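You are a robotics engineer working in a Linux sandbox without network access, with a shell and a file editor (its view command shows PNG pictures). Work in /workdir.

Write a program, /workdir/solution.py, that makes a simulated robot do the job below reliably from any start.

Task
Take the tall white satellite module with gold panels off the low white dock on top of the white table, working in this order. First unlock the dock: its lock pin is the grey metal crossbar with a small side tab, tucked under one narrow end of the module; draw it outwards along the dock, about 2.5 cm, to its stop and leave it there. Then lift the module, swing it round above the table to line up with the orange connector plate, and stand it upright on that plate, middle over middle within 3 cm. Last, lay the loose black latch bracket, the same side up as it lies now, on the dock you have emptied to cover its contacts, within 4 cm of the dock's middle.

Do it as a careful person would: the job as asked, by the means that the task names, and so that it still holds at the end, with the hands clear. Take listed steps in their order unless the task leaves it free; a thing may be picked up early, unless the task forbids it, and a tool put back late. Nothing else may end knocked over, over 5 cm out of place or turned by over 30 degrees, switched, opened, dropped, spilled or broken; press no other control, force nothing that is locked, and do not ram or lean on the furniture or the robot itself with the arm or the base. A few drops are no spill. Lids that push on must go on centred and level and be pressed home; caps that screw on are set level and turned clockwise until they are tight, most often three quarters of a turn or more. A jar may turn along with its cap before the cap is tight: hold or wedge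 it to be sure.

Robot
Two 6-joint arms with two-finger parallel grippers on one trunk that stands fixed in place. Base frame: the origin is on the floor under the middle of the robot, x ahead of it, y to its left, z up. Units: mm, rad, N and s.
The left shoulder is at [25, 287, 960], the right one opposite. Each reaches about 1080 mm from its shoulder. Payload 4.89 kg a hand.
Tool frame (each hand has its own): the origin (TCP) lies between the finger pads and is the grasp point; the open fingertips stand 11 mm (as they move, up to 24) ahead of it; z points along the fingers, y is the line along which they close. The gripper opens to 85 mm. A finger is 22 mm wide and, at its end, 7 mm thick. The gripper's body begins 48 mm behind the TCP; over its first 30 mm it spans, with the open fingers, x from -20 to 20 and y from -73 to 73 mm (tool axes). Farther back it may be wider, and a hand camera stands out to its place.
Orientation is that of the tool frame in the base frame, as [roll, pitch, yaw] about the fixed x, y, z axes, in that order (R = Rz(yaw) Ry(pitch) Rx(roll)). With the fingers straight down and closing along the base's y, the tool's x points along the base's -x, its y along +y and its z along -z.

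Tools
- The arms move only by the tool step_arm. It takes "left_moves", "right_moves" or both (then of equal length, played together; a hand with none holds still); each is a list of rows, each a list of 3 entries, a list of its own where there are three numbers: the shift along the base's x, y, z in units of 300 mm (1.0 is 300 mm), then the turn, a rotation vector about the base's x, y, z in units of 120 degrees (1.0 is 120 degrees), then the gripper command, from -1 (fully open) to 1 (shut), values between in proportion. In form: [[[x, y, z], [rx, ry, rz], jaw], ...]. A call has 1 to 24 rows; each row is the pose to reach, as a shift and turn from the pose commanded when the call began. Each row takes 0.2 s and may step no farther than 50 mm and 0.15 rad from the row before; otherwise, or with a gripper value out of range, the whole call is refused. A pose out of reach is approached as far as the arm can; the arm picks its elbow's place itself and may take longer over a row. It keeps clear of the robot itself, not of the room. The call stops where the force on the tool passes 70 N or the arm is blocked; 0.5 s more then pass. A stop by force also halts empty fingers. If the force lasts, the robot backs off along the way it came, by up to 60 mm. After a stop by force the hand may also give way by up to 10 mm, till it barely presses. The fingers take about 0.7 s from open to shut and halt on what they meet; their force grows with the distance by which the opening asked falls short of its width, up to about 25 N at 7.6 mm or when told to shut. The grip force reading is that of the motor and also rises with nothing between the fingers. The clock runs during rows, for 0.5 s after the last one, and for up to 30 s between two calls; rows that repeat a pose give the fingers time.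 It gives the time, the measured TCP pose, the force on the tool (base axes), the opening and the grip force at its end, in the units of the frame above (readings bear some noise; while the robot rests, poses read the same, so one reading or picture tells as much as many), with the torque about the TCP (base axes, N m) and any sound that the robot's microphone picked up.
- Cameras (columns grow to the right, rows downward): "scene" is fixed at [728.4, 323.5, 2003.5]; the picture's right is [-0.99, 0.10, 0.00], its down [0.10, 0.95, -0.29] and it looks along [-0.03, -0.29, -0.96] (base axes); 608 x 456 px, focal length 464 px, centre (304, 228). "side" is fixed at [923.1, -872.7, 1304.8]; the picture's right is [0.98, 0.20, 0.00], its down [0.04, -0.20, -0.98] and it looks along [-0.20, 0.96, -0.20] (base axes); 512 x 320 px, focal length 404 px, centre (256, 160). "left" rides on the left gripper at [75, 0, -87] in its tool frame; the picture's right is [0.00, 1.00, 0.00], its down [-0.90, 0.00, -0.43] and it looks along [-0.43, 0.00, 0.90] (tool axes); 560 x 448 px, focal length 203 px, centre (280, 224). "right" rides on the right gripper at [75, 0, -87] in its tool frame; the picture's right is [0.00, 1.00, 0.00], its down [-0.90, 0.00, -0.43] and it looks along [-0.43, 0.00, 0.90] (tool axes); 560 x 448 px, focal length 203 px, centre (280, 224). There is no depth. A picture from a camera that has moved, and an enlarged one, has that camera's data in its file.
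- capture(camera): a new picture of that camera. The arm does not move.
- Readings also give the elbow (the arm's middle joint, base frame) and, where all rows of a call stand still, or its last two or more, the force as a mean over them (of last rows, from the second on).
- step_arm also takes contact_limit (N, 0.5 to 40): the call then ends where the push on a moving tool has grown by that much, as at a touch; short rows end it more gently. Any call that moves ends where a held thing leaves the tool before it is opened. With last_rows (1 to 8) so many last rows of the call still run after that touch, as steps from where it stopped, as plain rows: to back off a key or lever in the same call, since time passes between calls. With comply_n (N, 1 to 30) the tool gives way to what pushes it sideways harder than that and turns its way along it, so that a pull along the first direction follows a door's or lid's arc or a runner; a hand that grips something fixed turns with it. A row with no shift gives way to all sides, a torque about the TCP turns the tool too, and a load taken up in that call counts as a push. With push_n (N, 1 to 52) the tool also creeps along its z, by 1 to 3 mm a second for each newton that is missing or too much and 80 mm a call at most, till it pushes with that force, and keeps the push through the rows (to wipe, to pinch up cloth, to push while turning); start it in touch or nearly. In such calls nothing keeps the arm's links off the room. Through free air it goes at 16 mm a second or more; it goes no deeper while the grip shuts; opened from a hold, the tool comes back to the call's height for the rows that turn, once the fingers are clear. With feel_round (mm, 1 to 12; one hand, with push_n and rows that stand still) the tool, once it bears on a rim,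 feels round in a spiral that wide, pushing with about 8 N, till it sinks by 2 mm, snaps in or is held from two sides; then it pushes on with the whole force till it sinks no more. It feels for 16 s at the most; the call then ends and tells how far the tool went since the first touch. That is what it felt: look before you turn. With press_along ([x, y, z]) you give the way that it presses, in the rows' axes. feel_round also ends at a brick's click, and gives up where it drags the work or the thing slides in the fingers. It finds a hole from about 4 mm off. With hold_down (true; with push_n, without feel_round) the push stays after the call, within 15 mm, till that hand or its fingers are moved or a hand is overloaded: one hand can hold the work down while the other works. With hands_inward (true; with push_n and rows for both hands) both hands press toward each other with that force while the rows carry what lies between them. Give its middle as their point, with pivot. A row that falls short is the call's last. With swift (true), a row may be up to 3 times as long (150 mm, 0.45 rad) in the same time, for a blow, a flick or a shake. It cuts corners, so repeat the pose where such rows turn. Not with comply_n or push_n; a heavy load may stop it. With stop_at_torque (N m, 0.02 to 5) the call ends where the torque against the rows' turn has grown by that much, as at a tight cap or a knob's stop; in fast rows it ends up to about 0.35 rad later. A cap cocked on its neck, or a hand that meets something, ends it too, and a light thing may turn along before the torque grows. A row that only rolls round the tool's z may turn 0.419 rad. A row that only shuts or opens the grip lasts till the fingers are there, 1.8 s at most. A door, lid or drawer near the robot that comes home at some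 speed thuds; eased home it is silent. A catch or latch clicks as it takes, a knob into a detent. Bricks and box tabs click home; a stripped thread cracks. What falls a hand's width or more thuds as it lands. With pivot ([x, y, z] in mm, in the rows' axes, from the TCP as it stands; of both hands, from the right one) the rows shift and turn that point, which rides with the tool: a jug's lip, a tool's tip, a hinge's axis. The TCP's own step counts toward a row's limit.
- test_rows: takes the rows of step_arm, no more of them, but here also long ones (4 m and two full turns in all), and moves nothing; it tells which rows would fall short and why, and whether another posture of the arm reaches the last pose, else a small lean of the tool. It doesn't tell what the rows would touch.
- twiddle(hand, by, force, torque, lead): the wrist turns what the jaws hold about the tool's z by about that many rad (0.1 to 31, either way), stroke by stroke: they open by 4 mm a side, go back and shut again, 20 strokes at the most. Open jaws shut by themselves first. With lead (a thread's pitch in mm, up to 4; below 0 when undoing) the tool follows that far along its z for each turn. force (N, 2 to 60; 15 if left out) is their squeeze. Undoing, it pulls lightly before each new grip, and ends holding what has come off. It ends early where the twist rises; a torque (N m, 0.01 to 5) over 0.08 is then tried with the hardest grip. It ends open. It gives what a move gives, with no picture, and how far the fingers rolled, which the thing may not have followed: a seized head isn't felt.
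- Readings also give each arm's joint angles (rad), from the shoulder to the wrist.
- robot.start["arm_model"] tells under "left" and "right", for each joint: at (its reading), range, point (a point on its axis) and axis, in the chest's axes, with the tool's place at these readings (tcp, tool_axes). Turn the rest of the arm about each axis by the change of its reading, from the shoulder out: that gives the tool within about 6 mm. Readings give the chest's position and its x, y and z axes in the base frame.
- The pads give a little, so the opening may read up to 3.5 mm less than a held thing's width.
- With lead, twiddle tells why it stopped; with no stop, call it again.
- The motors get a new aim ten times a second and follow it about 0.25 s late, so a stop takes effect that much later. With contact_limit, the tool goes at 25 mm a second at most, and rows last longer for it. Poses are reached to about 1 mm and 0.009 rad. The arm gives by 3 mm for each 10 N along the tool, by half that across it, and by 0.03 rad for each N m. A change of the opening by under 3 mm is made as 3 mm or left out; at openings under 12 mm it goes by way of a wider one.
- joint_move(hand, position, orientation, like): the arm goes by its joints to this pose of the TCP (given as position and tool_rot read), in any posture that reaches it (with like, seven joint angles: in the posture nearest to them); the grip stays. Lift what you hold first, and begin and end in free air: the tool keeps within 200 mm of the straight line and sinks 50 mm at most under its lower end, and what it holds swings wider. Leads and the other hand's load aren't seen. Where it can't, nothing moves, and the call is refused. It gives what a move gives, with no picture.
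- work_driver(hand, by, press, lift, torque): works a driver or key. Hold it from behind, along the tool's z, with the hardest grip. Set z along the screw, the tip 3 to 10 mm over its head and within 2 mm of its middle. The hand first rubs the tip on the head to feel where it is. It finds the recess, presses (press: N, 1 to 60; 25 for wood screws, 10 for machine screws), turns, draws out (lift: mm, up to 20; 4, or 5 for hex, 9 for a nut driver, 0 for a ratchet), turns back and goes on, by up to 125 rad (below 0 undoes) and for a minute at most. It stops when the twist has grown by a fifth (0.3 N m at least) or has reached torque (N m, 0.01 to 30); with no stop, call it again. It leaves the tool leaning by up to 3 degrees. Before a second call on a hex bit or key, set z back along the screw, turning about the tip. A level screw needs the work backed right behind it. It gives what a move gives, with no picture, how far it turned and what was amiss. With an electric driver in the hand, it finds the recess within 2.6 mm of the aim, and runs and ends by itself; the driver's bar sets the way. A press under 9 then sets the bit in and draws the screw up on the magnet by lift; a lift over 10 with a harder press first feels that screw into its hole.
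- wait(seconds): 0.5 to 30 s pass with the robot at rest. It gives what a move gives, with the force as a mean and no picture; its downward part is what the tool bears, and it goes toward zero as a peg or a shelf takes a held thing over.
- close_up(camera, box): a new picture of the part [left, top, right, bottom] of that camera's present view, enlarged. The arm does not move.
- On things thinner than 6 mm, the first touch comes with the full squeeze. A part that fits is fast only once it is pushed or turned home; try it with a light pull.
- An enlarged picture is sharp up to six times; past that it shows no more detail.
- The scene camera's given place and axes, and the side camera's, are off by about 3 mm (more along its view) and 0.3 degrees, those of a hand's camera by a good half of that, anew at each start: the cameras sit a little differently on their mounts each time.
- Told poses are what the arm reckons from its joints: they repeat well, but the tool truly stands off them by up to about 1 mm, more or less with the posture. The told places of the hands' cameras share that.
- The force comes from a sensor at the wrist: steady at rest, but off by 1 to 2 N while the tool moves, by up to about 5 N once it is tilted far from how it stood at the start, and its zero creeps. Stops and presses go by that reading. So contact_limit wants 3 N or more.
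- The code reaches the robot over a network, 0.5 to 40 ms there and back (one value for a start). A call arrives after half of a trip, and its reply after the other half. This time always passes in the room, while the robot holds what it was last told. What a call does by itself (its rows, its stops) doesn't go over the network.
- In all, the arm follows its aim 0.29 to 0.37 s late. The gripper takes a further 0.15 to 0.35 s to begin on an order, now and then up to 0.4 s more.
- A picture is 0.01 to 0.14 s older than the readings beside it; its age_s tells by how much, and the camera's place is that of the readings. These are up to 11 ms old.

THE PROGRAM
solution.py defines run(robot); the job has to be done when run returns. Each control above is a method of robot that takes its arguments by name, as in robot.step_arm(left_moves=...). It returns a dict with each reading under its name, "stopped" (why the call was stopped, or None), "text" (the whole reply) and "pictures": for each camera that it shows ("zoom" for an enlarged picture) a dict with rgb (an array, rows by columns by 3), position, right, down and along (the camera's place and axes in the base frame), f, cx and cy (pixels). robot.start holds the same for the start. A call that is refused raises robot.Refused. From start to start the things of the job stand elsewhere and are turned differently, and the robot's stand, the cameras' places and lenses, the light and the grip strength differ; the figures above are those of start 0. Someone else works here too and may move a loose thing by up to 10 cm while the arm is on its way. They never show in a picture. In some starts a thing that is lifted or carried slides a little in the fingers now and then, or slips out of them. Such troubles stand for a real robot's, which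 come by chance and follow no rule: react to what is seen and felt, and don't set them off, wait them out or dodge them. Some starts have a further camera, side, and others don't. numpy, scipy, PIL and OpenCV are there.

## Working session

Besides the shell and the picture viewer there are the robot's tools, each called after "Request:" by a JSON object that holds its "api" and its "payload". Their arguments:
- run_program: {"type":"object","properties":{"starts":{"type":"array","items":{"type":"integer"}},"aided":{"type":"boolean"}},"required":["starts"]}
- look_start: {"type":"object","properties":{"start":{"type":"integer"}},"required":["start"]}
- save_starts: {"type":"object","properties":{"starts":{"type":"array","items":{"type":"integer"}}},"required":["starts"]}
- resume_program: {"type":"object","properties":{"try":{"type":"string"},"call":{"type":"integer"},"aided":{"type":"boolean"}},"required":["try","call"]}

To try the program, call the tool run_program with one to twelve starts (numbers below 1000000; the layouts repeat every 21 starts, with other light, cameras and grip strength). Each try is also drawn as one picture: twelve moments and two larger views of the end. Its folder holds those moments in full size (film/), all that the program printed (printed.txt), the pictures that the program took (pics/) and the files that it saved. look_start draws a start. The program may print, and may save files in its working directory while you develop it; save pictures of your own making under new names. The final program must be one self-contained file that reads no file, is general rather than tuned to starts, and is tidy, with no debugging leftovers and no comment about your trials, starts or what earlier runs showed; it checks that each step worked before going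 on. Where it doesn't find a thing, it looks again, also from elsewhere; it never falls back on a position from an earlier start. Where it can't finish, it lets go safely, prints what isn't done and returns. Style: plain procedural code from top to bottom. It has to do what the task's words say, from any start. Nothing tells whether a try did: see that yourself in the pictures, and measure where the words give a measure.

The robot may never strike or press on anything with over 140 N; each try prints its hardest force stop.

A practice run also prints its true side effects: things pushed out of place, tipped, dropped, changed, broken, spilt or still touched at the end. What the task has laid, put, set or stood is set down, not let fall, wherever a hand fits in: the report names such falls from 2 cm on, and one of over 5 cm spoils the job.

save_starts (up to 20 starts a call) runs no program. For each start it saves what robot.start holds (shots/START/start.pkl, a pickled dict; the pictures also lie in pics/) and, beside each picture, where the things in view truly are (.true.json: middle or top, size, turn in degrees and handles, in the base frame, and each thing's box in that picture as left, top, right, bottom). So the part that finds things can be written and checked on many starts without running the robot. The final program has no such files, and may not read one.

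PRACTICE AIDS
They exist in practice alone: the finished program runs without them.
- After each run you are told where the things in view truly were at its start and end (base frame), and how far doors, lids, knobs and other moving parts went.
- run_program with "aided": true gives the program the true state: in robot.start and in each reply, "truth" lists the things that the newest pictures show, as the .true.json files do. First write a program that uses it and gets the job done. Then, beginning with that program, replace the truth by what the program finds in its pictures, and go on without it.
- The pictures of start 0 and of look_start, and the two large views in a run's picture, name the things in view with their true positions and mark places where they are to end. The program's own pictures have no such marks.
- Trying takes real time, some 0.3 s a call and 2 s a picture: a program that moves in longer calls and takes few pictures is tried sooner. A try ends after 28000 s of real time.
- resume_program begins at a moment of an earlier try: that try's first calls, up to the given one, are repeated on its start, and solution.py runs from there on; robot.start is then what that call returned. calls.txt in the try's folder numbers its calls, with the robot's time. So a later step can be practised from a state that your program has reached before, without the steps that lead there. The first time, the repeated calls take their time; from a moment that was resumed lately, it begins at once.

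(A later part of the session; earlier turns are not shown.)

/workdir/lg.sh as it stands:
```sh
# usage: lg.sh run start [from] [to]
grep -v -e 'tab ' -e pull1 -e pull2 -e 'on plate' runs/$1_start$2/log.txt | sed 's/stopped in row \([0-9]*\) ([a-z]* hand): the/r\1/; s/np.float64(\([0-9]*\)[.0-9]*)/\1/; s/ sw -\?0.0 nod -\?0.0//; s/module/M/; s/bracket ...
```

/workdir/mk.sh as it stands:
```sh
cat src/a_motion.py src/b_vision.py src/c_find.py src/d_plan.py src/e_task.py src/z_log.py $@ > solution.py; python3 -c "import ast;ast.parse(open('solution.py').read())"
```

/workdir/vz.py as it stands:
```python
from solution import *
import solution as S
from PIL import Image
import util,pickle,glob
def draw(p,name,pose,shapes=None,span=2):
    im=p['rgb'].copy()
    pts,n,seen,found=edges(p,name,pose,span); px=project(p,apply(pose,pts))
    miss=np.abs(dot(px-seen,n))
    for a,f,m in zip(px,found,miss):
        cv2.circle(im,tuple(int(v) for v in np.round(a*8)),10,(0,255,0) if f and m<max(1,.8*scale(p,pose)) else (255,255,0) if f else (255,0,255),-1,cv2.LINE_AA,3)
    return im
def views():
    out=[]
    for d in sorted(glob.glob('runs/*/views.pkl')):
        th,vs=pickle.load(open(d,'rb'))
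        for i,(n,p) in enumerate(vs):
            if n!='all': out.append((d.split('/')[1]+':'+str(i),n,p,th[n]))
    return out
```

Request:
{"api": "run_program", "payload": {"starts": [469,456,493,498], "aided": true}}

```text
start 469: the program ran to its end; ended at 346 s after 139 calls; force stops 0; side effects: none; picture: runs/090_start469/film.png
truly, at the start (base frame, mm): corner dock lock pin middle [789.0, -529.0, 985.0], slid to 26.0 (shut 0.0, open 26.0); satellite module middle [822.0, -472.0, 1100.0], turned -107.0 degrees; spare connector plate middle [813.0, 3.0, 942.0], turned -110.0 degrees; small latch bracket middle [632.0, -398.0, 930.0], turned -21.0 degrees; corner dock middle [822.0, -472.0, 956.0], turned -107.0 degrees
truly, at the end (base frame, mm): corner dock lock pin middle [781.0, -554.0, 985.0], slid to 0.0 (shut 0.0, open 26.0); satellite module middle [822.0, -1.0, 1072.0], turned -111.0 degrees; spare connector plate middle [813.0, 3.0, 942.0], turned -110.0 degrees; small latch bracket middle [823.0, -474.0, 1005.0], turned 73.0 degrees; corner dock middle [822.0, -472.0, 956.0], turned -107.0 degrees
truly, parts that move: corner dock lock pin slides from 0 (shut) to 26 (open) mm: 26 at the start, -0 to 26 on the way, 0 at the end; corner dock contact block slides from 0 (shut) to 3 (open) mm: -0 at the start, -0 to 1.7 on the way, -0 at the end

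start 456: the program ran to its end; ended at 424 s after 162 calls; force stops 0; side effects: none; picture: runs/090_start456/film.png
truly, at the start (base frame, mm): corner dock lock pin middle [1001.0, -246.0, 985.0], slid to 26.0 (shut 0.0, open 26.0); satellite module middle [1034.0, -189.0, 1100.0], turned -107.0 degrees; spare connector plate middle [942.0, 350.0, 942.0], turned 40.0 degrees; small latch bracket middle [813.0, -115.0, 930.0], turned 178.0 degrees; corner dock middle [1034.0, -189.0, 956.0], turned -107.0 degrees
truly, at the end (base frame, mm): corner dock lock pin middle [993.0, -271.0, 985.0], slid to -0.0 (shut 0.0, open 26.0); satellite module middle [944.0, 348.0, 1089.0], turned -134.0 degrees; spare connector plate middle [942.0, 350.0, 942.0], turned 40.0 degrees; small latch bracket middle [1036.0, -184.0, 1005.0], turned 71.0 degrees; corner dock middle [1034.0, -189.0, 956.0], turned -107.0 degrees
truly, parts that move: corner dock lock pin slides from 0 (shut) to 26 (open) mm: 26 at the start, -0 to 26 on the way, -0 at the end; corner dock contact block slides from 0 (shut) to 3 (open) mm: -0 at the start, -0 to 1.4 on the way, -0 at the end

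start 493: the program ran to its end; ended at 553 s after 222 calls; force stops 0; side effects: none; picture: runs/090_start493/film.png
truly, at the start (base frame, mm): corner dock lock pin middle [930.0, -105.0, 985.0], slid to 26.0 (shut 0.0, open 26.0); satellite module middle [963.0, -47.0, 1100.0], turned -107.0 degrees; spare connector plate middle [855.0, 360.0, 942.0], turned -119.0 degrees; small latch bracket middle [800.0, 28.0, 930.0], turned -154.0 degrees; corner dock middle [963.0, -47.0, 956.0], turned -107.0 degrees
truly, at the end (base frame, mm): corner dock lock pin middle [922.0, -130.0, 985.0], slid to -0.0 (shut 0.0, open 26.0); satellite module middle [864.0, 353.0, 1072.0], turned -119.0 degrees; spare connector plate middle [855.0, 360.0, 942.0], turned -119.0 degrees; small latch bracket middle [964.0, -48.0, 1005.0], turned 63.0 degrees; corner dock middle [963.0, -47.0, 956.0], turned -107.0 degrees
truly, parts that move: corner dock lock pin slides from 0 (shut) to 26 (open) mm: 26 at the start, -0 to 26 on the way, -0 at the end; corner dock contact block slides from 0 (shut) to 3 (open) mm: -0 at the start, -0 to 1.5 on the way, -0 at the end

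start 498: the program ran to its end; ended at 480 s after 181 calls; force stops 0; side effects: none; picture: runs/090_start498/film.png
truly, at the start (base frame, mm): corner dock lock pin middle [1001.0, -246.0, 985.0], slid to 26.0 (shut 0.0, open 26.0); satellite module middle [1034.0, -189.0, 1100.0], turned -107.0 degrees; spare connector plate middle [942.0, 350.0, 942.0], turned 40.0 degrees; small latch bracket middle [813.0, -115.0, 930.0], turned 178.0 degrees; corner dock middle [1034.0, -189.0, 956.0], turned -107.0 degrees
truly, at the end (base frame, mm): corner dock lock pin middle [993.0, -271.0, 985.0], slid to 0.0 (shut 0.0, open 26.0); satellite module middle [944.0, 348.0, 1089.0], turned -134.0 degrees; spare connector plate middle [942.0, 350.0, 942.0], turned 40.0 degrees; small latch bracket middle [1033.0, -186.0, 1005.0], turned 73.0 degrees; corner dock middle [1034.0, -189.0, 956.0], turned -107.0 degrees
truly, parts that move: corner dock lock pin slides from 0 (shut) to 26 (open) mm: 26 at the start, -0 to 26 on the way, 0 at the end; corner dock contact block slides from 0 (shut) to 3 (open) mm: -0 at the start, -0 to 0.6 on the way, -0 at the end
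```

```bash
cd /workdir; for s in 469 456 493 498; do echo == $s; sh lg.sh 090 $s | grep -e plan -e blocked -e '!!' -e sighting -e laid -e early -e STOP -e askew -e release | cut -c1-120; done
```

```text
== 469
6s sighting M scene [822.2 -471.0 975.0 yaw -107.3] 0.93
6s sighting plate scene [812.6 1.3 920.0 yaw -109.7] 0.83
6s sighting B scene [632.3 -398.1 920.0 yaw -20.7] 0.92
36s sighting plate scene [812.6 1.3 920.0 yaw -109.7] 0.83
36s plan (36, [('r', (30, -10, 0, 6))]) 0 [822.7 -3.3 947.0 yaw -109.7]
71s blocked R | F[0, -1, -14] op 24.8 N 30.3 
77s blocked again R | F[0, 0, -15] op 24.8 N 30.3 
91s release R | F[-1, 0, -14] op 25.9 N 30.5 
106s sighting M scene [801.4 -456.6 975.0 yaw -104.8] 0.93
115s sighting plate scene [812.8 1.8 920.0 yaw -109.7] 0.83
115s plan (36, [('r', (30, -10, 0, 6))]) 0 [822.9 -2.9 947.0 yaw -109.7]
146s    !! R r15 held thing L the tool | F[-1, 0, -1] op 0.0 N 22.2 stopped in row 15 (right hand): the held
146s release R | F[-1, 0, -1] op 0.0 N 22.2 r15 held
154s sighting M scene [799.1 -459.8 975.0 yaw -102.4] 0.93
164s sighting plate scene [812.6 1.3 920.0 yaw -109.7] 0.83
164s plan (40, [('r', (25, -20, 0, 6))]) 0 [822.6 -3.4 947.0 yaw -109.7]
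233s release R | F[1, -2, -9] op 25.5 N 29.9 r5 force
249s plan (6, [('r', (0.0, 0))]) 10 [822.7 -471.1 993.0 yaw 72.9]
273s blocked R | F[-2, 1, 0] op 68.2 N 29.6 r11 forc
275s blocked again R | F[-3, 1, -1] op 68.2 N 29.0 r5 force
288s sighting B scene [633.3 -397.3 920.0 yaw -20.4] 0.94
292s plan (6, [('r', (-2.5, 0))]) 10 [822.7 -471.1 993.0 yaw 72.9]
330s laid R [0.4 0.3 1. ] | F[0, -1, 2] op 68.2 N 29.9 r10 forc
== 456
6s sighting M scene [1034.9 -189.1 975.0 yaw -107.2] 0.92
6s sighting plate scene [941.4 345.9 920.0 yaw 40.4] 0.87
6s sighting B scene [812.6 -116.9 920.0 yaw 178.1] 0.86
43s sighting plate scene [941.4 346.0 920.0 yaw 40.4] 0.87
43s plan (197, [('r', (30, -40, 20, 2)), ('l', (25, -10, 0, 2))]) None [897.4 84.1 920.0 yaw -117.0]
82s blocked R | F[3, -1, -14] op 25.3 N 41.6 
89s blocked again R | F[2, -1, -14] op 25.3 N 41.3 
101s release R | F[3, 0, -14] op 25.3 N 42.1 
117s sighting M scene [1024.0 -182.5 964.0 yaw -106.6] 0.93
130s sighting plate scene [941.4 345.8 920.0 yaw 40.4] 0.87
130s plan (198, [('r', (30, -50, 0, 2)), ('l', (30, -10, 0, 2))]) None [923.2 65.8 920.0 yaw -117.0]
195s release R | F[4, 0, -8] op 25.3 N 42.0 r5 force
213s sighting plate scene [941.3 346.0 920.0 yaw 40.3] 0.73
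213s plan (78, [('l', (30, -10, 0, 2))]) 2 [941.3 346.0 964.5 yaw -134.7]
279s release L | F[1, 2, -8] op 24.9 N 41.8 r5 force 
303s plan (44, [('r', (-20.0, -55))]) 10 [1033.8 -187.7 993.0 yaw 73.0]
328s blocked R | F[-2, 2, -1] op 23.2 N 41.9 r4 force
331s blocked again R | F[-1, 0, 0] op 23.2 N 41.5 r7 force
349s sighting B scene [810.3 -117.6 920.0 yaw 179.9] 0.89
357s plan (54, [('r', (-20.0, -55))]) 10 [1033.8 -187.7 993.0 yaw 73.0]
398s laid R [-0.2 -0.1  0.4] | F[1, -1, 1] op 22.0 N 41.3 r12 forc
== 493
5s sighting M scene [957.7 -49.9 975.0 yaw -107.2] 0.98
8s sighting plate scene [846.7 355.2 920.0 yaw -119.1] 0.85
8s sighting B scene [792.8 23.8 920.0 yaw -153.6] 0.92
44s sighting plate scene [846.7 355.2 920.0 yaw -119.1] 0.85
44s plan (155, [('r', (30, -40, 0, 3)), ('l', (30, 10, 0, 3))]) None [746.8 -178.8 920.0 yaw -87.0]
82s blocked R | F[2, -1, -14] op 25.2 N 35.0 
86s blocked again R | F[2, -2, -14] op 25.2 N 35.3 
93s release R | F[2, -2, -14] op 25.2 N 34.5 
108s sighting M scene [957.9 -49.9 964.0 yaw -108.3] 0.98
124s sighting plate scene [846.7 355.3 920.0 yaw -119.1] 0.85
124s plan (164, [('r', (25, -50, 0, 3)), ('l', (30, 10, 0, 3))]) None [746.8 -178.8 920.0 yaw -87.0]
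190s release R | F[1, -1, -11] op 25.2 N 31.7 r5 force
208s sighting plate scene [846.7 355.2 920.0 yaw -119.1] 0.85
208s plan (42, [('l', (30, 10, 0, 3))]) 0 [855.8 349.0 947.0 yaw -119.1]
244s release L | F[0, 0, 0] op 0.0 N 25.4 r14 held 
254s sighting M scene [752.9 -92.2 920.0 yaw -124.8] 0.96
268s sighting plate scene [846.7 355.3 920.0 yaw -119.0] 0.85
268s plan (35, [('l', (25, 0, 0, 3))]) 0 [855.9 349.0 947.0 yaw -119.0]
339s release L | F[-1, 0, -8] op 24.8 N 34.1 r5 force 
360s plan (86, [('l', (-5.0, 0)), ('r', (37.5, 0))]) None [749.0 -137.6 920.0 yaw 93.0]
415s sighting B scene [743.3 -142.1 920.0 yaw 94.1] 1.00
422s plan (33, [('r', (37.5, 0))]) 9 [965.0 -46.9 993.0 yaw 63.0]
454s sighting B scene [749.2 -138.7 920.0 yaw 94.1] 1.00
461s plan (35, [('r', (45.0, 0))]) 10 [965.0 -46.9 993.0 yaw 73.0]
492s sighting B scene [758.4 -135.2 920.0 yaw 93.2] 1.00
498s plan (34, [('r', (40.0, 0))]) 9 [965.0 -46.9 993.0 yaw 63.0]
535s laid R [-0.3 -0.4  0.7] | F[1, -1, 1] op 68.0 N 34.7 r11 forc
== 498
6s sighting M scene [1034.6 -186.3 975.0 yaw -107.3] 0.95
6s sighting plate scene [941.6 350.7 920.0 yaw 40.5] 0.89
6s sighting B scene [813.7 -112.8 920.0 yaw 178.2] 0.95
41s sighting plate scene [941.6 350.7 920.0 yaw 40.5] 0.89
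41s plan (200, [('r', (30, -40, 20, 2)), ('l', (30, -10, 0, 2))]) None [899.0 94.1 920.0 yaw -87.1]
82s blocked R | F[1, -3, -15] op 25.3 N 38.4 
86s blocked again R | F[1, -3, -15] op 25.3 N 38.8 
96s release R | F[1, -2, -15] op 25.3 N 38.7 
112s sighting M scene [1013.5 -177.8 975.0 yaw -106.5] 0.92
125s sighting plate scene [941.6 350.6 920.0 yaw 40.5] 0.86
125s plan (183, [('r', (30, -40, 0, 2)), ('l', (25, -10, 0, 2))]) None [896.1 84.6 920.0 yaw -107.1]
160s    !! R r11 held thing L the tool | F[1, -3, -2] op 0.0 N 30.6 stopped in row 11 (right hand): the held
160s release R | F[1, -3, -2] op 0.0 N 30.6 r11 held
168s sighting M scene [1012.1 -167.0 975.0 yaw -101.1] 0.96
184s sighting plate scene [941.6 350.7 920.0 yaw 40.5] 0.88
184s plan (193, [('r', (30, -30, 40, 2)), ('l', (25, -10, 0, 2))]) None [854.9 86.8 920.0 yaw -107.1]
256s release R | F[3, -3, -4] op 26.9 N 38.5 r5 force
273s sighting plate scene [941.6 350.7 920.0 yaw 40.5] 0.88
273s plan (60, [('l', (25, -10, 0, 2))]) 2 [941.6 350.7 964.5 yaw -134.5]
338s release L | F[0, 0, -10] op 25.0 N 37.6 r5 force 
362s plan (44, [('r', (-20.0, -55))]) 10 [1032.4 -187.3 993.0 yaw 72.9]
386s blocked R | F[-4, 0, 0] op 22.7 N 38.4 r4 force
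389s blocked again R | F[-3, -1, -1] op 22.7 N 38.5 r7 force
408s sighting B scene [812.5 -111.1 920.0 yaw 179.3] 0.95
414s plan (54, [('r', (-20.0, -55))]) 10 [1032.4 -187.3 993.0 yaw 72.9]
455s laid R [0.8 0.6 3.4] | F[1, 0, 1] op 22.1 N 38.7 r10 forc
```

```bash
cd /workdir && python3 fin.py solution.py && cp solution.py final_091.py && grep -n "log(\|note\|label\|truth\|open(\|FAKE" solution.py; sed -n '/^def open_for/,/step 2/p' solution.py
```

```text
unused def run
1359 lines; longest 120
374:        picture['maps'] = np.array([gold, orange, -0.25 * np.log(np.maximum(red, np.maximum(green, blue)) + 10), -gold])
def open_for(job, hand, name, grip):
    """Readies the hand for a grip: its fingers open as it travels."""
    job.load, job.width = name, grip.width
    job.jaw[hand] = min(grip.width + 22, 85)


def holds(job, hand):
    return abs(opening(job, hand) - job.width) < 9


def carry(job, hand, way, pace, **options):
    """Moves the held thing. False if it has left the fingers."""
    if not follow(job, hand, way, pace, **options) and holds(job, hand):
        raise Trouble(f'the arm was stopped while carrying the {job.load}')
    return holds(job, hand)


def progress(job, hand, way):
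    """The number of the way's pose that the tool is nearest to."""
    return np.linalg.norm((way - tool(job, hand)) * [200, 200, 200, 1], axis=(1, 2)).argmin()


def transfer(job, hand, way):
    """Carries the held thing along its way, and on higher up if it touches something. If that does
    not help, it is brought back. False if it has not arrived."""
    if follow(job, hand, way, 10, contact_limit=15) or not holds(job, hand):
        return holds(job, hand)
    done = progress(job, hand, way)
    way = np.array([*way[:done + 1], *shift(0, 0, 25) @ np.array([tool(job, hand), *way[done:]])])
    if follow(job, hand, way[done + 1:], 10, contact_limit=15) or not holds(job, hand):
        return holds(job, hand)
    carry(job, hand, way[max(progress(job, hand, way) - 1, 0)::-1], 10, contact_limit=30)
    return False


def release(job, hand):
    """Lets go and backs away."""
    set_jaw(job, hand, min(job.width + 22, 85))
    job.holder = None
    here = tool(job, hand)
    follow(job, hand, [here @ shift(0, 0, -STAND_OFF) if job.load == 'module' else shift(0, 0, 45) @ here], 15)


def put_down(job, hand):
    """Sets down what the hand still holds, right where it is, and lets go."""
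    if job.holder and holds(job, hand):
        follow(job, hand, [shift(0, 0, -160) @ tool(job, hand)], 4, contact_limit=4)
        if job.load == 'module':
            roll_upright(job, hand, EDGE)
    release(job, hand)


# ---------------------------------------------------------------- step 2: the module
```

Request:
{"api": "run_program", "payload": {"starts": [491,492,494,495,496,497,499,500,501,502,503,504]}}

```text
start 491: the program ran to its end; ended at 196 s after 79 calls; force stops 0; side effects: none; picture: runs/091_start491/film.png
truly, at the start (base frame, mm): corner dock lock pin middle [932.0, 183.0, 985.0], slid to 26.0 (shut 0.0, open 26.0); satellite module middle [915.0, 247.0, 1100.0], turned -62.0 degrees; spare connector plate middle [585.0, 409.0, 942.0], turned -67.0 degrees; small latch bracket middle [732.0, 95.0, 930.0], turned 163.0 degrees; corner dock middle [915.0, 247.0, 956.0], turned -62.0 degrees
truly, at the end (base frame, mm): corner dock lock pin middle [944.0, 160.0, 985.0], slid to -0.0 (shut 0.0, open 26.0); satellite module middle [595.0, 411.0, 1072.0], turned -67.0 degrees; spare connector plate middle [585.0, 409.0, 942.0], turned -67.0 degrees; small latch bracket middle [915.0, 247.0, 1005.0], turned 117.0 degrees; corner dock middle [915.0, 247.0, 956.0], turned -62.0 degrees
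truly, parts that move: corner dock lock pin slides from 0 (shut) to 26 (open) mm: 26 at the start, -0 to 26 on the way, -0 at the end; corner dock contact block slides from 0 (shut) to 3 (open) mm: -0 at the start, -0 to -0 on the way, -0 at the end

start 492: the program ran to its end; ended at 198 s after 79 calls; force stops 0; side effects: none; picture: runs/091_start492/film.png
truly, at the start (base frame, mm): corner dock lock pin middle [860.0, -458.0, 985.0], slid to 26.0 (shut 0.0, open 26.0); satellite module middle [893.0, -401.0, 1100.0], turned -107.0 degrees; spare connector plate middle [774.0, 88.0, 942.0], turned -81.0 degrees; small latch bracket middle [680.0, -312.0, 930.0], turned -23.0 degrees; corner dock middle [893.0, -401.0, 956.0], turned -107.0 degrees
truly, at the end (base frame, mm): corner dock lock pin middle [852.0, -483.0, 985.0], slid to -0.0 (shut 0.0, open 26.0); satellite module middle [787.0, 89.0, 1072.0], turned -80.0 degrees; spare connector plate middle [774.0, 88.0, 942.0], turned -81.0 degrees; small latch bracket middle [893.0, -404.0, 1005.0], turned 73.0 degrees; corner dock middle [893.0, -401.0, 956.0], turned -107.0 degrees
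truly, parts that move: corner dock lock pin slides from 0 (shut) to 26 (open) mm: 26 at the start, -0 to 26 on the way, -0 at the end; corner dock contact block slides from 0 (shut) to 3 (open) mm: -0 at the start, -0 to -0 on the way, -0 at the end

start 494: the program ran to its end; ended at 275 s after 118 calls; force stops 0; side effects: none; picture: runs/091_start494/film.png
truly, at the start (base frame, mm): corner dock lock pin middle [733.0, 18.0, 985.0], slid to 26.0 (shut 0.0, open 26.0); satellite module middle [797.0, 35.0, 1100.0], turned -152.0 degrees; spare connector plate middle [903.0, 341.0, 942.0], turned -127.0 degrees; small latch bracket middle [559.0, 158.0, 930.0], turned 162.0 degrees; corner dock middle [797.0, 35.0, 956.0], turned -152.0 degrees; connector plate middle [597.0, -230.0, 942.0], turned -92.0 degrees
truly, at the end (base frame, mm): corner dock lock pin middle [710.0, 6.0, 985.0], slid to -0.0 (shut 0.0, open 26.0); satellite module middle [912.0, 331.0, 1072.0], turned -127.0 degrees; spare connector plate middle [903.0, 341.0, 942.0], turned -127.0 degrees; small latch bracket middle [798.0, 35.0, 1005.0], turned 28.0 degrees; corner dock middle [797.0, 35.0, 956.0], turned -152.0 degrees
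truly, parts that move: corner dock lock pin slides from 0 (shut) to 26 (open) mm: 26 at the start, -0 to 26 on the way, -0 at the end; corner dock contact block slides from 0 (shut) to 3 (open) mm: -0 at the start, -0 to 0.8 on the way, -0 at the end

start 495: the program ran to its end; ended at 212 s after 86 calls; force stops 0; side effects: none; picture: runs/091_start495/film.png
truly, at the start (base frame, mm): corner dock lock pin middle [860.0, -317.0, 985.0], slid to 26.0 (shut 0.0, open 26.0); satellite module middle [893.0, -259.0, 1100.0], turned -107.0 degrees; spare connector plate middle [740.0, 140.0, 942.0], turned 145.0 degrees; small latch bracket middle [739.0, -189.0, 930.0], turned -122.0 degrees; corner dock middle [893.0, -259.0, 956.0], turned -107.0 degrees
truly, at the end (base frame, mm): corner dock lock pin middle [852.0, -342.0, 985.0], slid to -0.0 (shut 0.0, open 26.0); satellite module middle [740.0, 143.0, 1089.0], turned -29.0 degrees; spare connector plate middle [740.0, 140.0, 942.0], turned 145.0 degrees; small latch bracket middle [892.0, -258.0, 1005.0], turned 73.0 degrees; corner dock middle [893.0, -259.0, 956.0], turned -107.0 degrees
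truly, parts that move: corner dock lock pin slides from 0 (shut) to 26 (open) mm: 26 at the start, -0 to 26 on the way, -0 at the end; corner dock contact block slides from 0 (shut) to 3 (open) mm: -0 at the start, -0 to -0 on the way, -0 at the end

start 496: the program ran to its end; ended at 245 s after 98 calls; force stops 0; side effects: none; picture: runs/091_start496/film.png
truly, at the start (base frame, mm): corner dock lock pin middle [789.0, -529.0, 985.0], slid to 26.0 (shut 0.0, open 26.0); satellite module middle [822.0, -472.0, 1100.0], turned -107.0 degrees; spare connector plate middle [870.0, 78.0, 942.0], turned -178.0 degrees; small latch bracket middle [653.0, -285.0, 930.0], turned 127.0 degrees; corner dock middle [822.0, -472.0, 956.0], turned -107.0 degrees
truly, at the end (base frame, mm): corner dock lock pin middle [781.0, -554.0, 985.0], slid to -0.0 (shut 0.0, open 26.0); satellite module middle [868.0, 82.0, 1089.0], turned -3.0 degrees; spare connector plate middle [870.0, 78.0, 942.0], turned -178.0 degrees; small latch bracket middle [825.0, -470.0, 1005.0], turned 73.0 degrees; corner dock middle [822.0, -472.0, 956.0], turned -107.0 degrees
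truly, parts that move: corner dock lock pin slides from 0 (shut) to 26 (open) mm: 26 at the start, -0 to 26 on the way, -0 at the end; corner dock contact block slides from 0 (shut) to 3 (open) mm: -0 at the start, -0 to 1.7 on the way, -0 at the end

start 497: the program ran to its end; ended at 197 s after 80 calls; force stops 0; side effects: none; picture: runs/091_start497/film.png
truly, at the start (base frame, mm): corner dock lock pin middle [860.0, -600.0, 985.0], slid to 26.0 (shut 0.0, open 26.0); satellite module middle [893.0, -542.0, 1100.0], turned -107.0 degrees; spare connector plate middle [853.0, 0.0, 942.0], turned 137.0 degrees; small latch bracket middle [682.0, -434.0, 930.0], turned 137.0 degrees; corner dock middle [893.0, -542.0, 956.0], turned -107.0 degrees
truly, at the end (base frame, mm): corner dock lock pin middle [852.0, -625.0, 985.0], slid to -0.0 (shut 0.0, open 26.0); satellite module middle [855.0, 1.0, 1089.0], turned -48.0 degrees; spare connector plate middle [853.0, 0.0, 942.0], turned 137.0 degrees; small latch bracket middle [889.0, -547.0, 1005.0], turned 73.0 degrees; corner dock middle [893.0, -542.0, 956.0], turned -107.0 degrees
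truly, parts that move: corner dock lock pin slides from 0 (shut) to 26 (open) mm: 26 at the start, -0 to 26 on the way, -0 at the end; corner dock contact block slides from 0 (shut) to 3 (open) mm: -0 at the start, -0 to -0 on the way, -0 at the end

start 499: the program ran to its end; ended at 266 s after 105 calls; force stops 0; side effects: none; picture: runs/091_start499/film.png
truly, at the start (base frame, mm): corner dock lock pin middle [860.0, -317.0, 985.0], slid to 26.0 (shut 0.0, open 26.0); satellite module middle [893.0, -259.0, 1100.0], turned -107.0 degrees; spare connector plate middle [752.0, 192.0, 942.0], turned -171.0 degrees; small latch bracket middle [767.0, -157.0, 930.0], turned 16.0 degrees; corner dock middle [893.0, -259.0, 956.0], turned -107.0 degrees
truly, at the end (base frame, mm): corner dock lock pin middle [852.0, -342.0, 985.0], slid to -0.0 (shut 0.0, open 26.0); satellite module middle [754.0, 182.0, 1072.0], turned -171.0 degrees; spare connector plate middle [752.0, 192.0, 942.0], turned -171.0 degrees; small latch bracket middle [893.0, -260.0, 1005.0], turned 73.0 degrees; corner dock middle [893.0, -259.0, 956.0], turned -107.0 degrees
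truly, parts that move: corner dock lock pin slides from 0 (shut) to 26 (open) mm: 26 at the start, -0 to 26 on the way, -0 at the end; corner dock contact block slides from 0 (shut) to 3 (open) mm: -0 at the start, -0 to 1.4 on the way, -0 at the end

start 500: the program ran to its end; ended at 161 s after 63 calls; force stops 0; side effects: module tipped; module was dropped, not set down; picture: runs/091_start500/film.png
truly, at the start (base frame, mm): corner dock lock pin middle [859.0, -388.0, 985.0], slid to 26.0 (shut 0.0, open 26.0); satellite module middle [892.0, -330.0, 1100.0], turned -107.0 degrees; spare connector plate middle [779.0, 210.0, 942.0], turned -43.0 degrees; small latch bracket middle [748.0, -228.0, 930.0], turned 84.0 degrees; corner dock middle [892.0, -330.0, 956.0], turned -107.0 degrees
truly, at the end (base frame, mm): corner dock lock pin middle [852.0, -413.0, 985.0], slid to -0.0 (shut 0.0, open 26.0); satellite module middle [889.0, -20.0, 1045.0], turned -173.0 degrees; spare connector plate middle [768.0, 229.0, 942.0], turned -46.0 degrees; small latch bracket middle [748.0, -228.0, 930.0], turned 84.0 degrees; corner dock middle [892.0, -330.0, 956.0], turned -107.0 degrees
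truly, parts that move: corner dock lock pin slides from 0 (shut) to 26 (open) mm: 26 at the start, -0 to 26 on the way, -0 at the end; corner dock contact block slides from 0 (shut) to 3 (open) mm: -0 at the start, -0 to -0 on the way, -0 at the end
Stopped: no arm can move the module where it has to go. Not done: stand the module on the plate; lay the bracket on the dock; check that the module still stands on the plate

start 501: the program ran to its end; ended at 207 s after 80 calls; force stops 0; side effects: none; picture: runs/091_start501/film.png
truly, at the start (base frame, mm): corner dock lock pin middle [789.0, 107.0, 985.0], slid to 26.0 (shut 0.0, open 26.0); satellite module middle [822.0, 165.0, 1100.0], turned -107.0 degrees; spare connector plate middle [695.0, 575.0, 942.0], turned -154.0 degrees; small latch bracket middle [554.0, 111.0, 930.0], turned 5.0 degrees; corner dock middle [822.0, 165.0, 956.0], turned -107.0 degrees
truly, at the end (base frame, mm): corner dock lock pin middle [781.0, 83.0, 985.0], slid to -0.0 (shut 0.0, open 26.0); satellite module middle [698.0, 565.0, 1072.0], turned -154.0 degrees; spare connector plate middle [695.0, 575.0, 942.0], turned -154.0 degrees; small latch bracket middle [818.0, 163.0, 1005.0], turned 73.0 degrees; corner dock middle [822.0, 165.0, 956.0], turned -107.0 degrees
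truly, parts that move: corner dock lock pin slides from 0 (shut) to 26 (open) mm: 26 at the start, -0 to 26 on the way, -0 at the end; corner dock contact block slides from 0 (shut) to 3 (open) mm: -0 at the start, -0 to -0 on the way, -0 at the end

start 502: the program ran to its end; ended at 394 s after 97 calls; force stops 0; side effects: module tipped; module was dropped, not set down; satellite module was let fall 8 cm into its place; picture: runs/091_start502/film.png
truly, at the start (base frame, mm): corner dock lock pin middle [859.0, 37.0, 985.0], slid to 26.0 (shut 0.0, open 26.0); satellite module middle [892.0, 94.0, 1100.0], turned -107.0 degrees; spare connector plate middle [756.0, 552.0, 942.0], turned -157.0 degrees; small latch bracket middle [783.0, 227.0, 930.0], turned 93.0 degrees; corner dock middle [892.0, 94.0, 956.0], turned -107.0 degrees
truly, at the end (base frame, mm): corner dock lock pin middle [852.0, 12.0, 985.0], slid to -0.0 (shut 0.0, open 26.0); satellite module middle [897.0, 364.0, 1006.0], turned -139.0 degrees; spare connector plate middle [754.0, 551.0, 942.0], turned -154.0 degrees; small latch bracket middle [783.0, 227.0, 930.0], turned 93.0 degrees; corner dock middle [892.0, 94.0, 956.0], turned -107.0 degrees
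truly, parts that move: corner dock lock pin slides from 0 (shut) to 26 (open) mm: 26 at the start, -0 to 26 on the way, -0 at the end
Stopped: the module was not found. Not done: stand the module on the plate; lay the bracket on the dock; check that the module still stands on the plate

start 503: the program ran to its end; ended at 274 s after 112 calls; force stops 0; side effects: none; picture: runs/091_start503/film.png
truly, at the start (base frame, mm): corner dock lock pin middle [860.0, -246.0, 985.0], slid to 26.0 (shut 0.0, open 26.0); satellite module middle [892.0, -189.0, 1100.0], turned -107.0 degrees; spare connector plate middle [901.0, 403.0, 942.0], turned 103.0 degrees; small latch bracket middle [740.0, -174.0, 930.0], turned 110.0 degrees; corner dock middle [892.0, -189.0, 956.0], turned -107.0 degrees
truly, at the end (base frame, mm): corner dock lock pin middle [852.0, -271.0, 985.0], slid to -0.0 (shut 0.0, open 26.0); satellite module middle [905.0, 401.0, 1089.0], turned -82.0 degrees; spare connector plate middle [901.0, 403.0, 942.0], turned 103.0 degrees; small latch bracket middle [894.0, -188.0, 1005.0], turned 73.0 degrees; corner dock middle [892.0, -189.0, 956.0], turned -107.0 degrees
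truly, parts that move: corner dock lock pin slides from 0 (shut) to 26 (open) mm: 26 at the start, -0 to 26 on the way, -0 at the end; corner dock contact block slides from 0 (shut) to 3 (open) mm: -0 at the start, -0 to 1.6 on the way, -0 at the end

start 504: the program ran to its end; ended at 273 s after 113 calls; force stops 0; side effects: none; picture: runs/091_start504/film.png
truly, at the start (base frame, mm): corner dock lock pin middle [930.0, -175.0, 985.0], slid to 26.0 (shut 0.0, open 26.0); satellite module middle [963.0, -118.0, 1100.0], turned -107.0 degrees; spare connector plate middle [848.0, 316.0, 942.0], turned -91.0 degrees; small latch bracket middle [738.0, -164.0, 930.0], turned 56.0 degrees; corner dock middle [963.0, -118.0, 956.0], turned -107.0 degrees
truly, at the end (base frame, mm): corner dock lock pin middle [923.0, -200.0, 985.0], slid to 0.0 (shut 0.0, open 26.0); satellite module middle [859.0, 315.0, 1072.0], turned -91.0 degrees; spare connector plate middle [848.0, 316.0, 942.0], turned -91.0 degrees; small latch bracket middle [962.0, -115.0, 1005.0], turned 63.0 degrees; corner dock middle [963.0, -118.0, 956.0], turned -107.0 degrees
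truly, parts that move: corner dock lock pin slides from 0 (shut) to 26 (open) mm: 26 at the start, -0 to 26 on the way, 0 at the end; corner dock contact block slides from 0 (shut) to 3 (open) mm: -0 at the start, -0 to 1.6 on the way, -0 at the end
```

View /workdir/runs/091_start500/film.png

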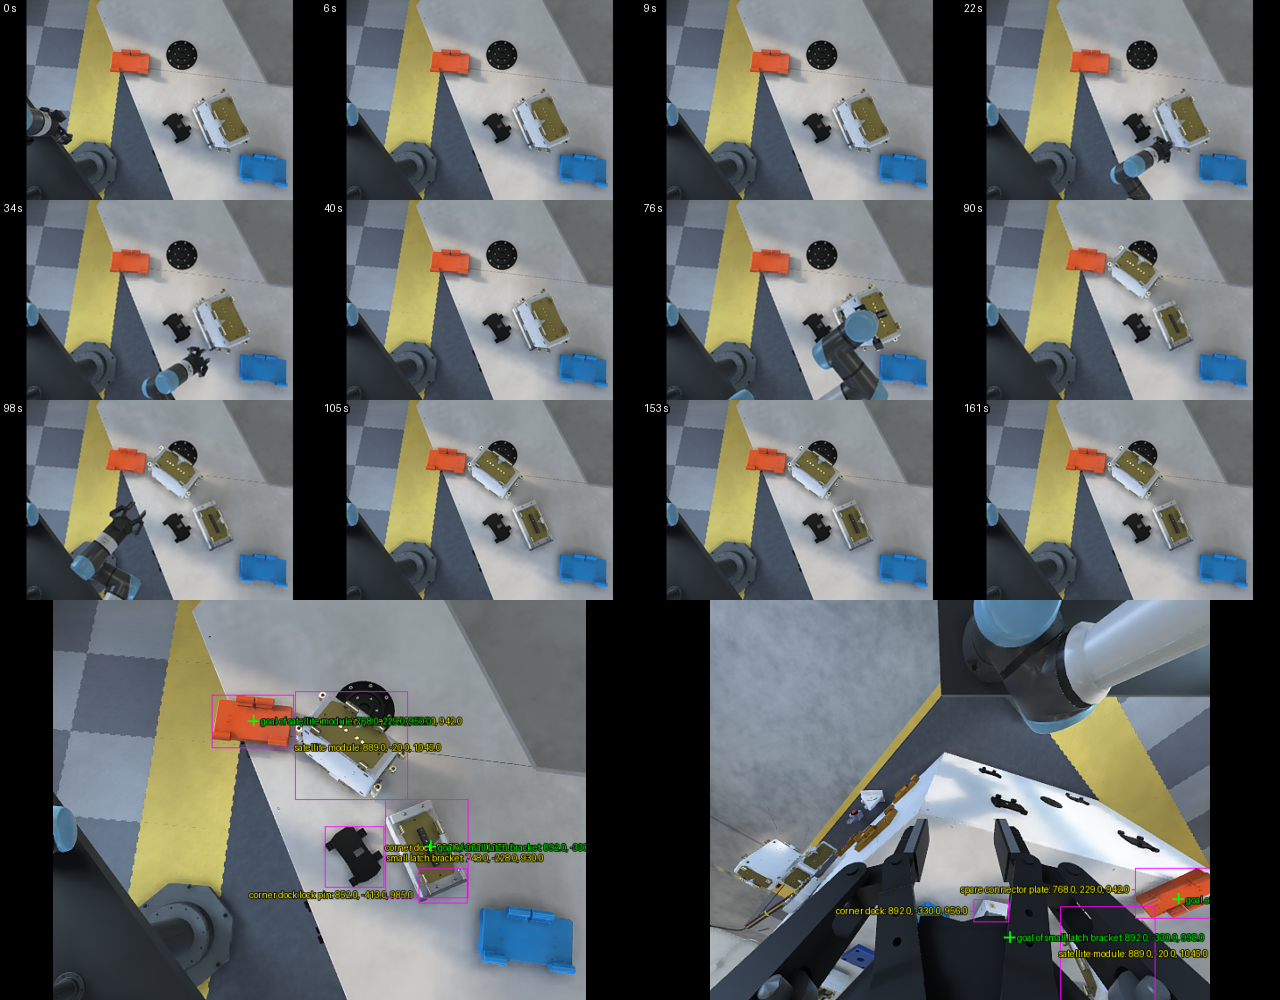

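View /workdir/runs/091_start502/film.png

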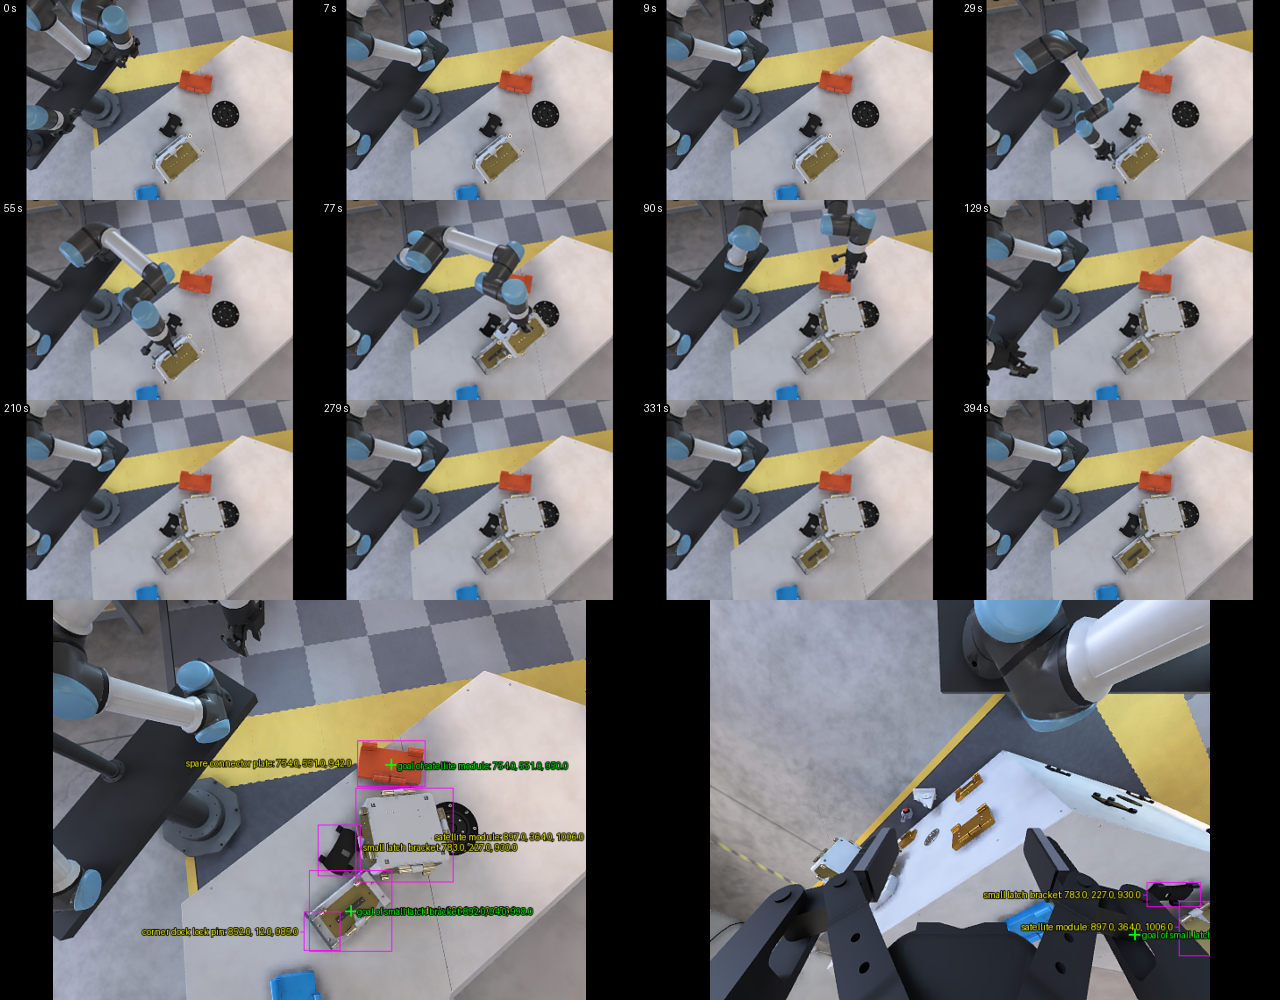

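```bash
cd /workdir; sed -n 28,64p runs/091_start500/calls.txt | tr '\n' ';'; echo; echo; sed -n 28,60p runs/091_start502/calls.txt | tr '\n' ';'; echo; ls runs/091_start500/pics | grep png | tr '\n' ' '
```

```text
28 40.3 s capture;29 40.9 s close_up;30 63.4 s step_arm;31 64.8 s step_arm;32 66.4 s step_arm;33 67.8 s step_arm;34 70.6 s step_arm;35 71.6 s step_arm;36 76.1 s step_arm;37 81.5 s step_arm;38 83.8 s step_arm;39 85.6 s step_arm;40 90.2 s step_arm;41 90.2 s capture;42 90.7 s close_up;43 90.7 s close_up;44 90.7 s close_up;45 97.5 s step_arm;46 97.6 s close_up;47 105.0 s step_arm;48 105.0 s capture;49 105.6 s close_up;50 105.6 s close_up;51 105.6 s close_up;52 112.4 s step_arm;53 112.4 s close_up;54 117.4 s step_arm;55 117.4 s capture;56 118.0 s close_up;57 118.0 s close_up;58 148.6 s step_arm;59 148.6 s close_up;60 153.1 s step_arm;61 153.1 s capture;62 153.6 s close_up;63 161.4 s step_arm;

28 38.5 s step_arm;29 38.5 s capture;30 39.1 s close_up;31 55.4 s step_arm;32 57.0 s step_arm;33 58.6 s step_arm;34 60.7 s step_arm;35 64.2 s step_arm;36 65.4 s step_arm;37 68.9 s step_arm;38 76.5 s step_arm;39 83.8 s step_arm;40 88.2 s step_arm;41 89.8 s step_arm;42 91.6 s step_arm;43 95.2 s step_arm;44 95.2 s capture;45 95.7 s close_up;46 95.7 s close_up;47 95.7 s close_up;48 129.3 s step_arm;49 129.4 s capture;50 129.9 s close_up;51 129.9 s close_up;52 129.9 s close_up;53 163.5 s step_arm;54 167.4 s step_arm;55 167.4 s capture;56 168.0 s close_up;57 168.0 s close_up;58 168.0 s close_up;59 197.5 s step_arm;60 201.2 s step_arm;
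000_left.png 000_right.png 000_scene.png 000_side.png 004_scene.png 005_zoom.png 006_zoom.png 007_zoom.png 008_scene.png 009_zoom.png 010_scene.png 011_zoom.png 012_zoom.png 013_scene.png 015_zoom.png 031_zoom.png 034_scene.png 035_zoom.png 052_scene.png 053_zoom.png 054_zoom.png 055_zoom.png 058_zoom.png 061_scene.png 062_zoom.png 063_zoom.png 064_zoom.png 067_zoom.png 069_right.png 070_zoom.png 071_zoom.png 074_zoom.png 076_scene.png 077_zoom.png 
```

```bash
cd /workdir && sh mk.sh && nproc && cat t3.py | head -40 && time OMP_NUM_THREADS=1 python3 t21.py 30
```

```text
2
from vz import *
import time,sys
NAMES={'module':'satellite module','dock':'corner dock','plate':'spare connector plate','bracket':'small latch bracket'}
def mkjob(i,N=21):
    s=util.start(i); T=util.truth(i)
    job=begin(SimpleNamespace(start=s,capture=lambda camera:s))
    job.things={k:level(*T[n]['centre'][:2],T[n]['foot_top_z'][0],T[n]['yaw']) for k,n in NAMES.items()}
    job.grips={'module':module_grips(N),'bracket':bracket_grips()}
    clutter(job); return job
def sim(job):
    line=[]; ok=True
    for name,ref,G in (('module','plate',SEATS),('bracket','dock',BEDS)):
        for leg in range(3):
            try: hand,grip,end,goal=plan(job,name,[(job.things[ref]@p,c) for p,c in G])
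            except Trouble as e: line.append('NO '+name); return line,False
            rel=inverse(job.things['dock'])@end
            line.append(f"{name[0]}:{hand[0]}{grip.label} c{job.note[0]:.0f} ->"+(f"goal{wrap(yaw_of(G[goal][0])):.0f}" if goal is not None else f"({rel[0,3]:.0f},{rel[1,3]:.0f},{yaw_of(rel):.0f})"))
            job.things[name]=end
            if goal is not None: break
    return line,True
def one(a):
    t=time.time(); line,ok=sim(mkjob(*a)); return f"{a[0]} {' | '.join(line)} {time.time()-t:.0f}s"
if __name__=='__main__':
    from multiprocessing import Pool
    for N in map(float,sys.argv[1:] or [21]):
        print('N',N)
        for l in Pool().map(one,[(i,N) for i in range(21)]): print(l)
0 r(30, -40, 0, 6) c117 n2 gNone L273 lop66 off0 | l(25, 0, 0, 6) c17 n1 g0 L299 lop0 off0
1 l(30, 0, 40, 6) c61 n1 g0 L579 lop12 off0
2 r(30, -10, 0, 6) c113 n2 gNone L378 lop71 off0 | l(25, 0, 0, 6) c21 n1 g0 L307 lop6 off0
3 r(30, -50, 40, 6) c191 n2 gNone L264 lop69 off0 | l(35, 30, 0, 8) c59 n1 g0 L279 lop78 off0
4 r(30, -10, 0, 6) c142 n2 gNone L267 lop70 off0 | l(30, 10, 0, 6) c48 n1 g0 L684 lop0 off0
5 l(30, 0, 0, 6) c58 n1 g0 L811 lop0 off0
6 r(35, -10, 0, 8) c55 n1 g0 L430 lop45 off0
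7 r(30, -10, 0, 6) c35 n1 g0 L484 lop0 off0
8 l(30, 20, 0, 6) c68 n1 g0 L787 lop22 off0
9 r(30, -10, 20, 6) c45 n1 g0 L505 lop0 off0
10 r(30, -50, 0, 6) c175 n2 gNone L298 lop97 off0 | l(30, 10, 0, 6) c39 n1 g0 L563 lop0 off0
11 l(30, -10, 0, 6) c47 n1 g0 L352 lop60 off0
12 r(35, 10, 20, 8) c96 n1 g2 L439 lop18 off0
13 r(25, -20, 0, 6) c112 n2 gNone L856 lop0 off0 | l(25, -20, 0, 6) c20 n1 g0 L255 lop5 off0
14 r(30, 20, 0, 6) c118 n1 g2 L559 lop107 off0
15 r(30, -50, 40, 6) c229 n2 gNone L401 lop103 off0 | l(30, -20, 0, 6) c72 n1 g2 L289 lop28 off0
16 r(25, -40, 0, 6) c140 n2 gNone L368 lop54 off0 | l(30, -10, 0, 6) c38 n1 g0 L210 lop70 off0
17 r(30, 0, 0, 6) c119 n2 gNone L391 lop7 off0 | l(25, 10, 0, 6) c44 n1 g0 L264 lop73 off0
18 l(25, 0, 0, 6) c76 n1 g0 L780 lop74 off0
19 l(35, 0, 20, 8) c101 n1 g0 L502 lop140 off0
20 r(30, -10, 0, 6) c160 n2 gNone L365 lop70 off0 | l(25, 0, 0, 6) c61 n1 g1 L384 lop0 off0
real	3m41.130s
user	6m34.200s
sys	0m25.566s
```

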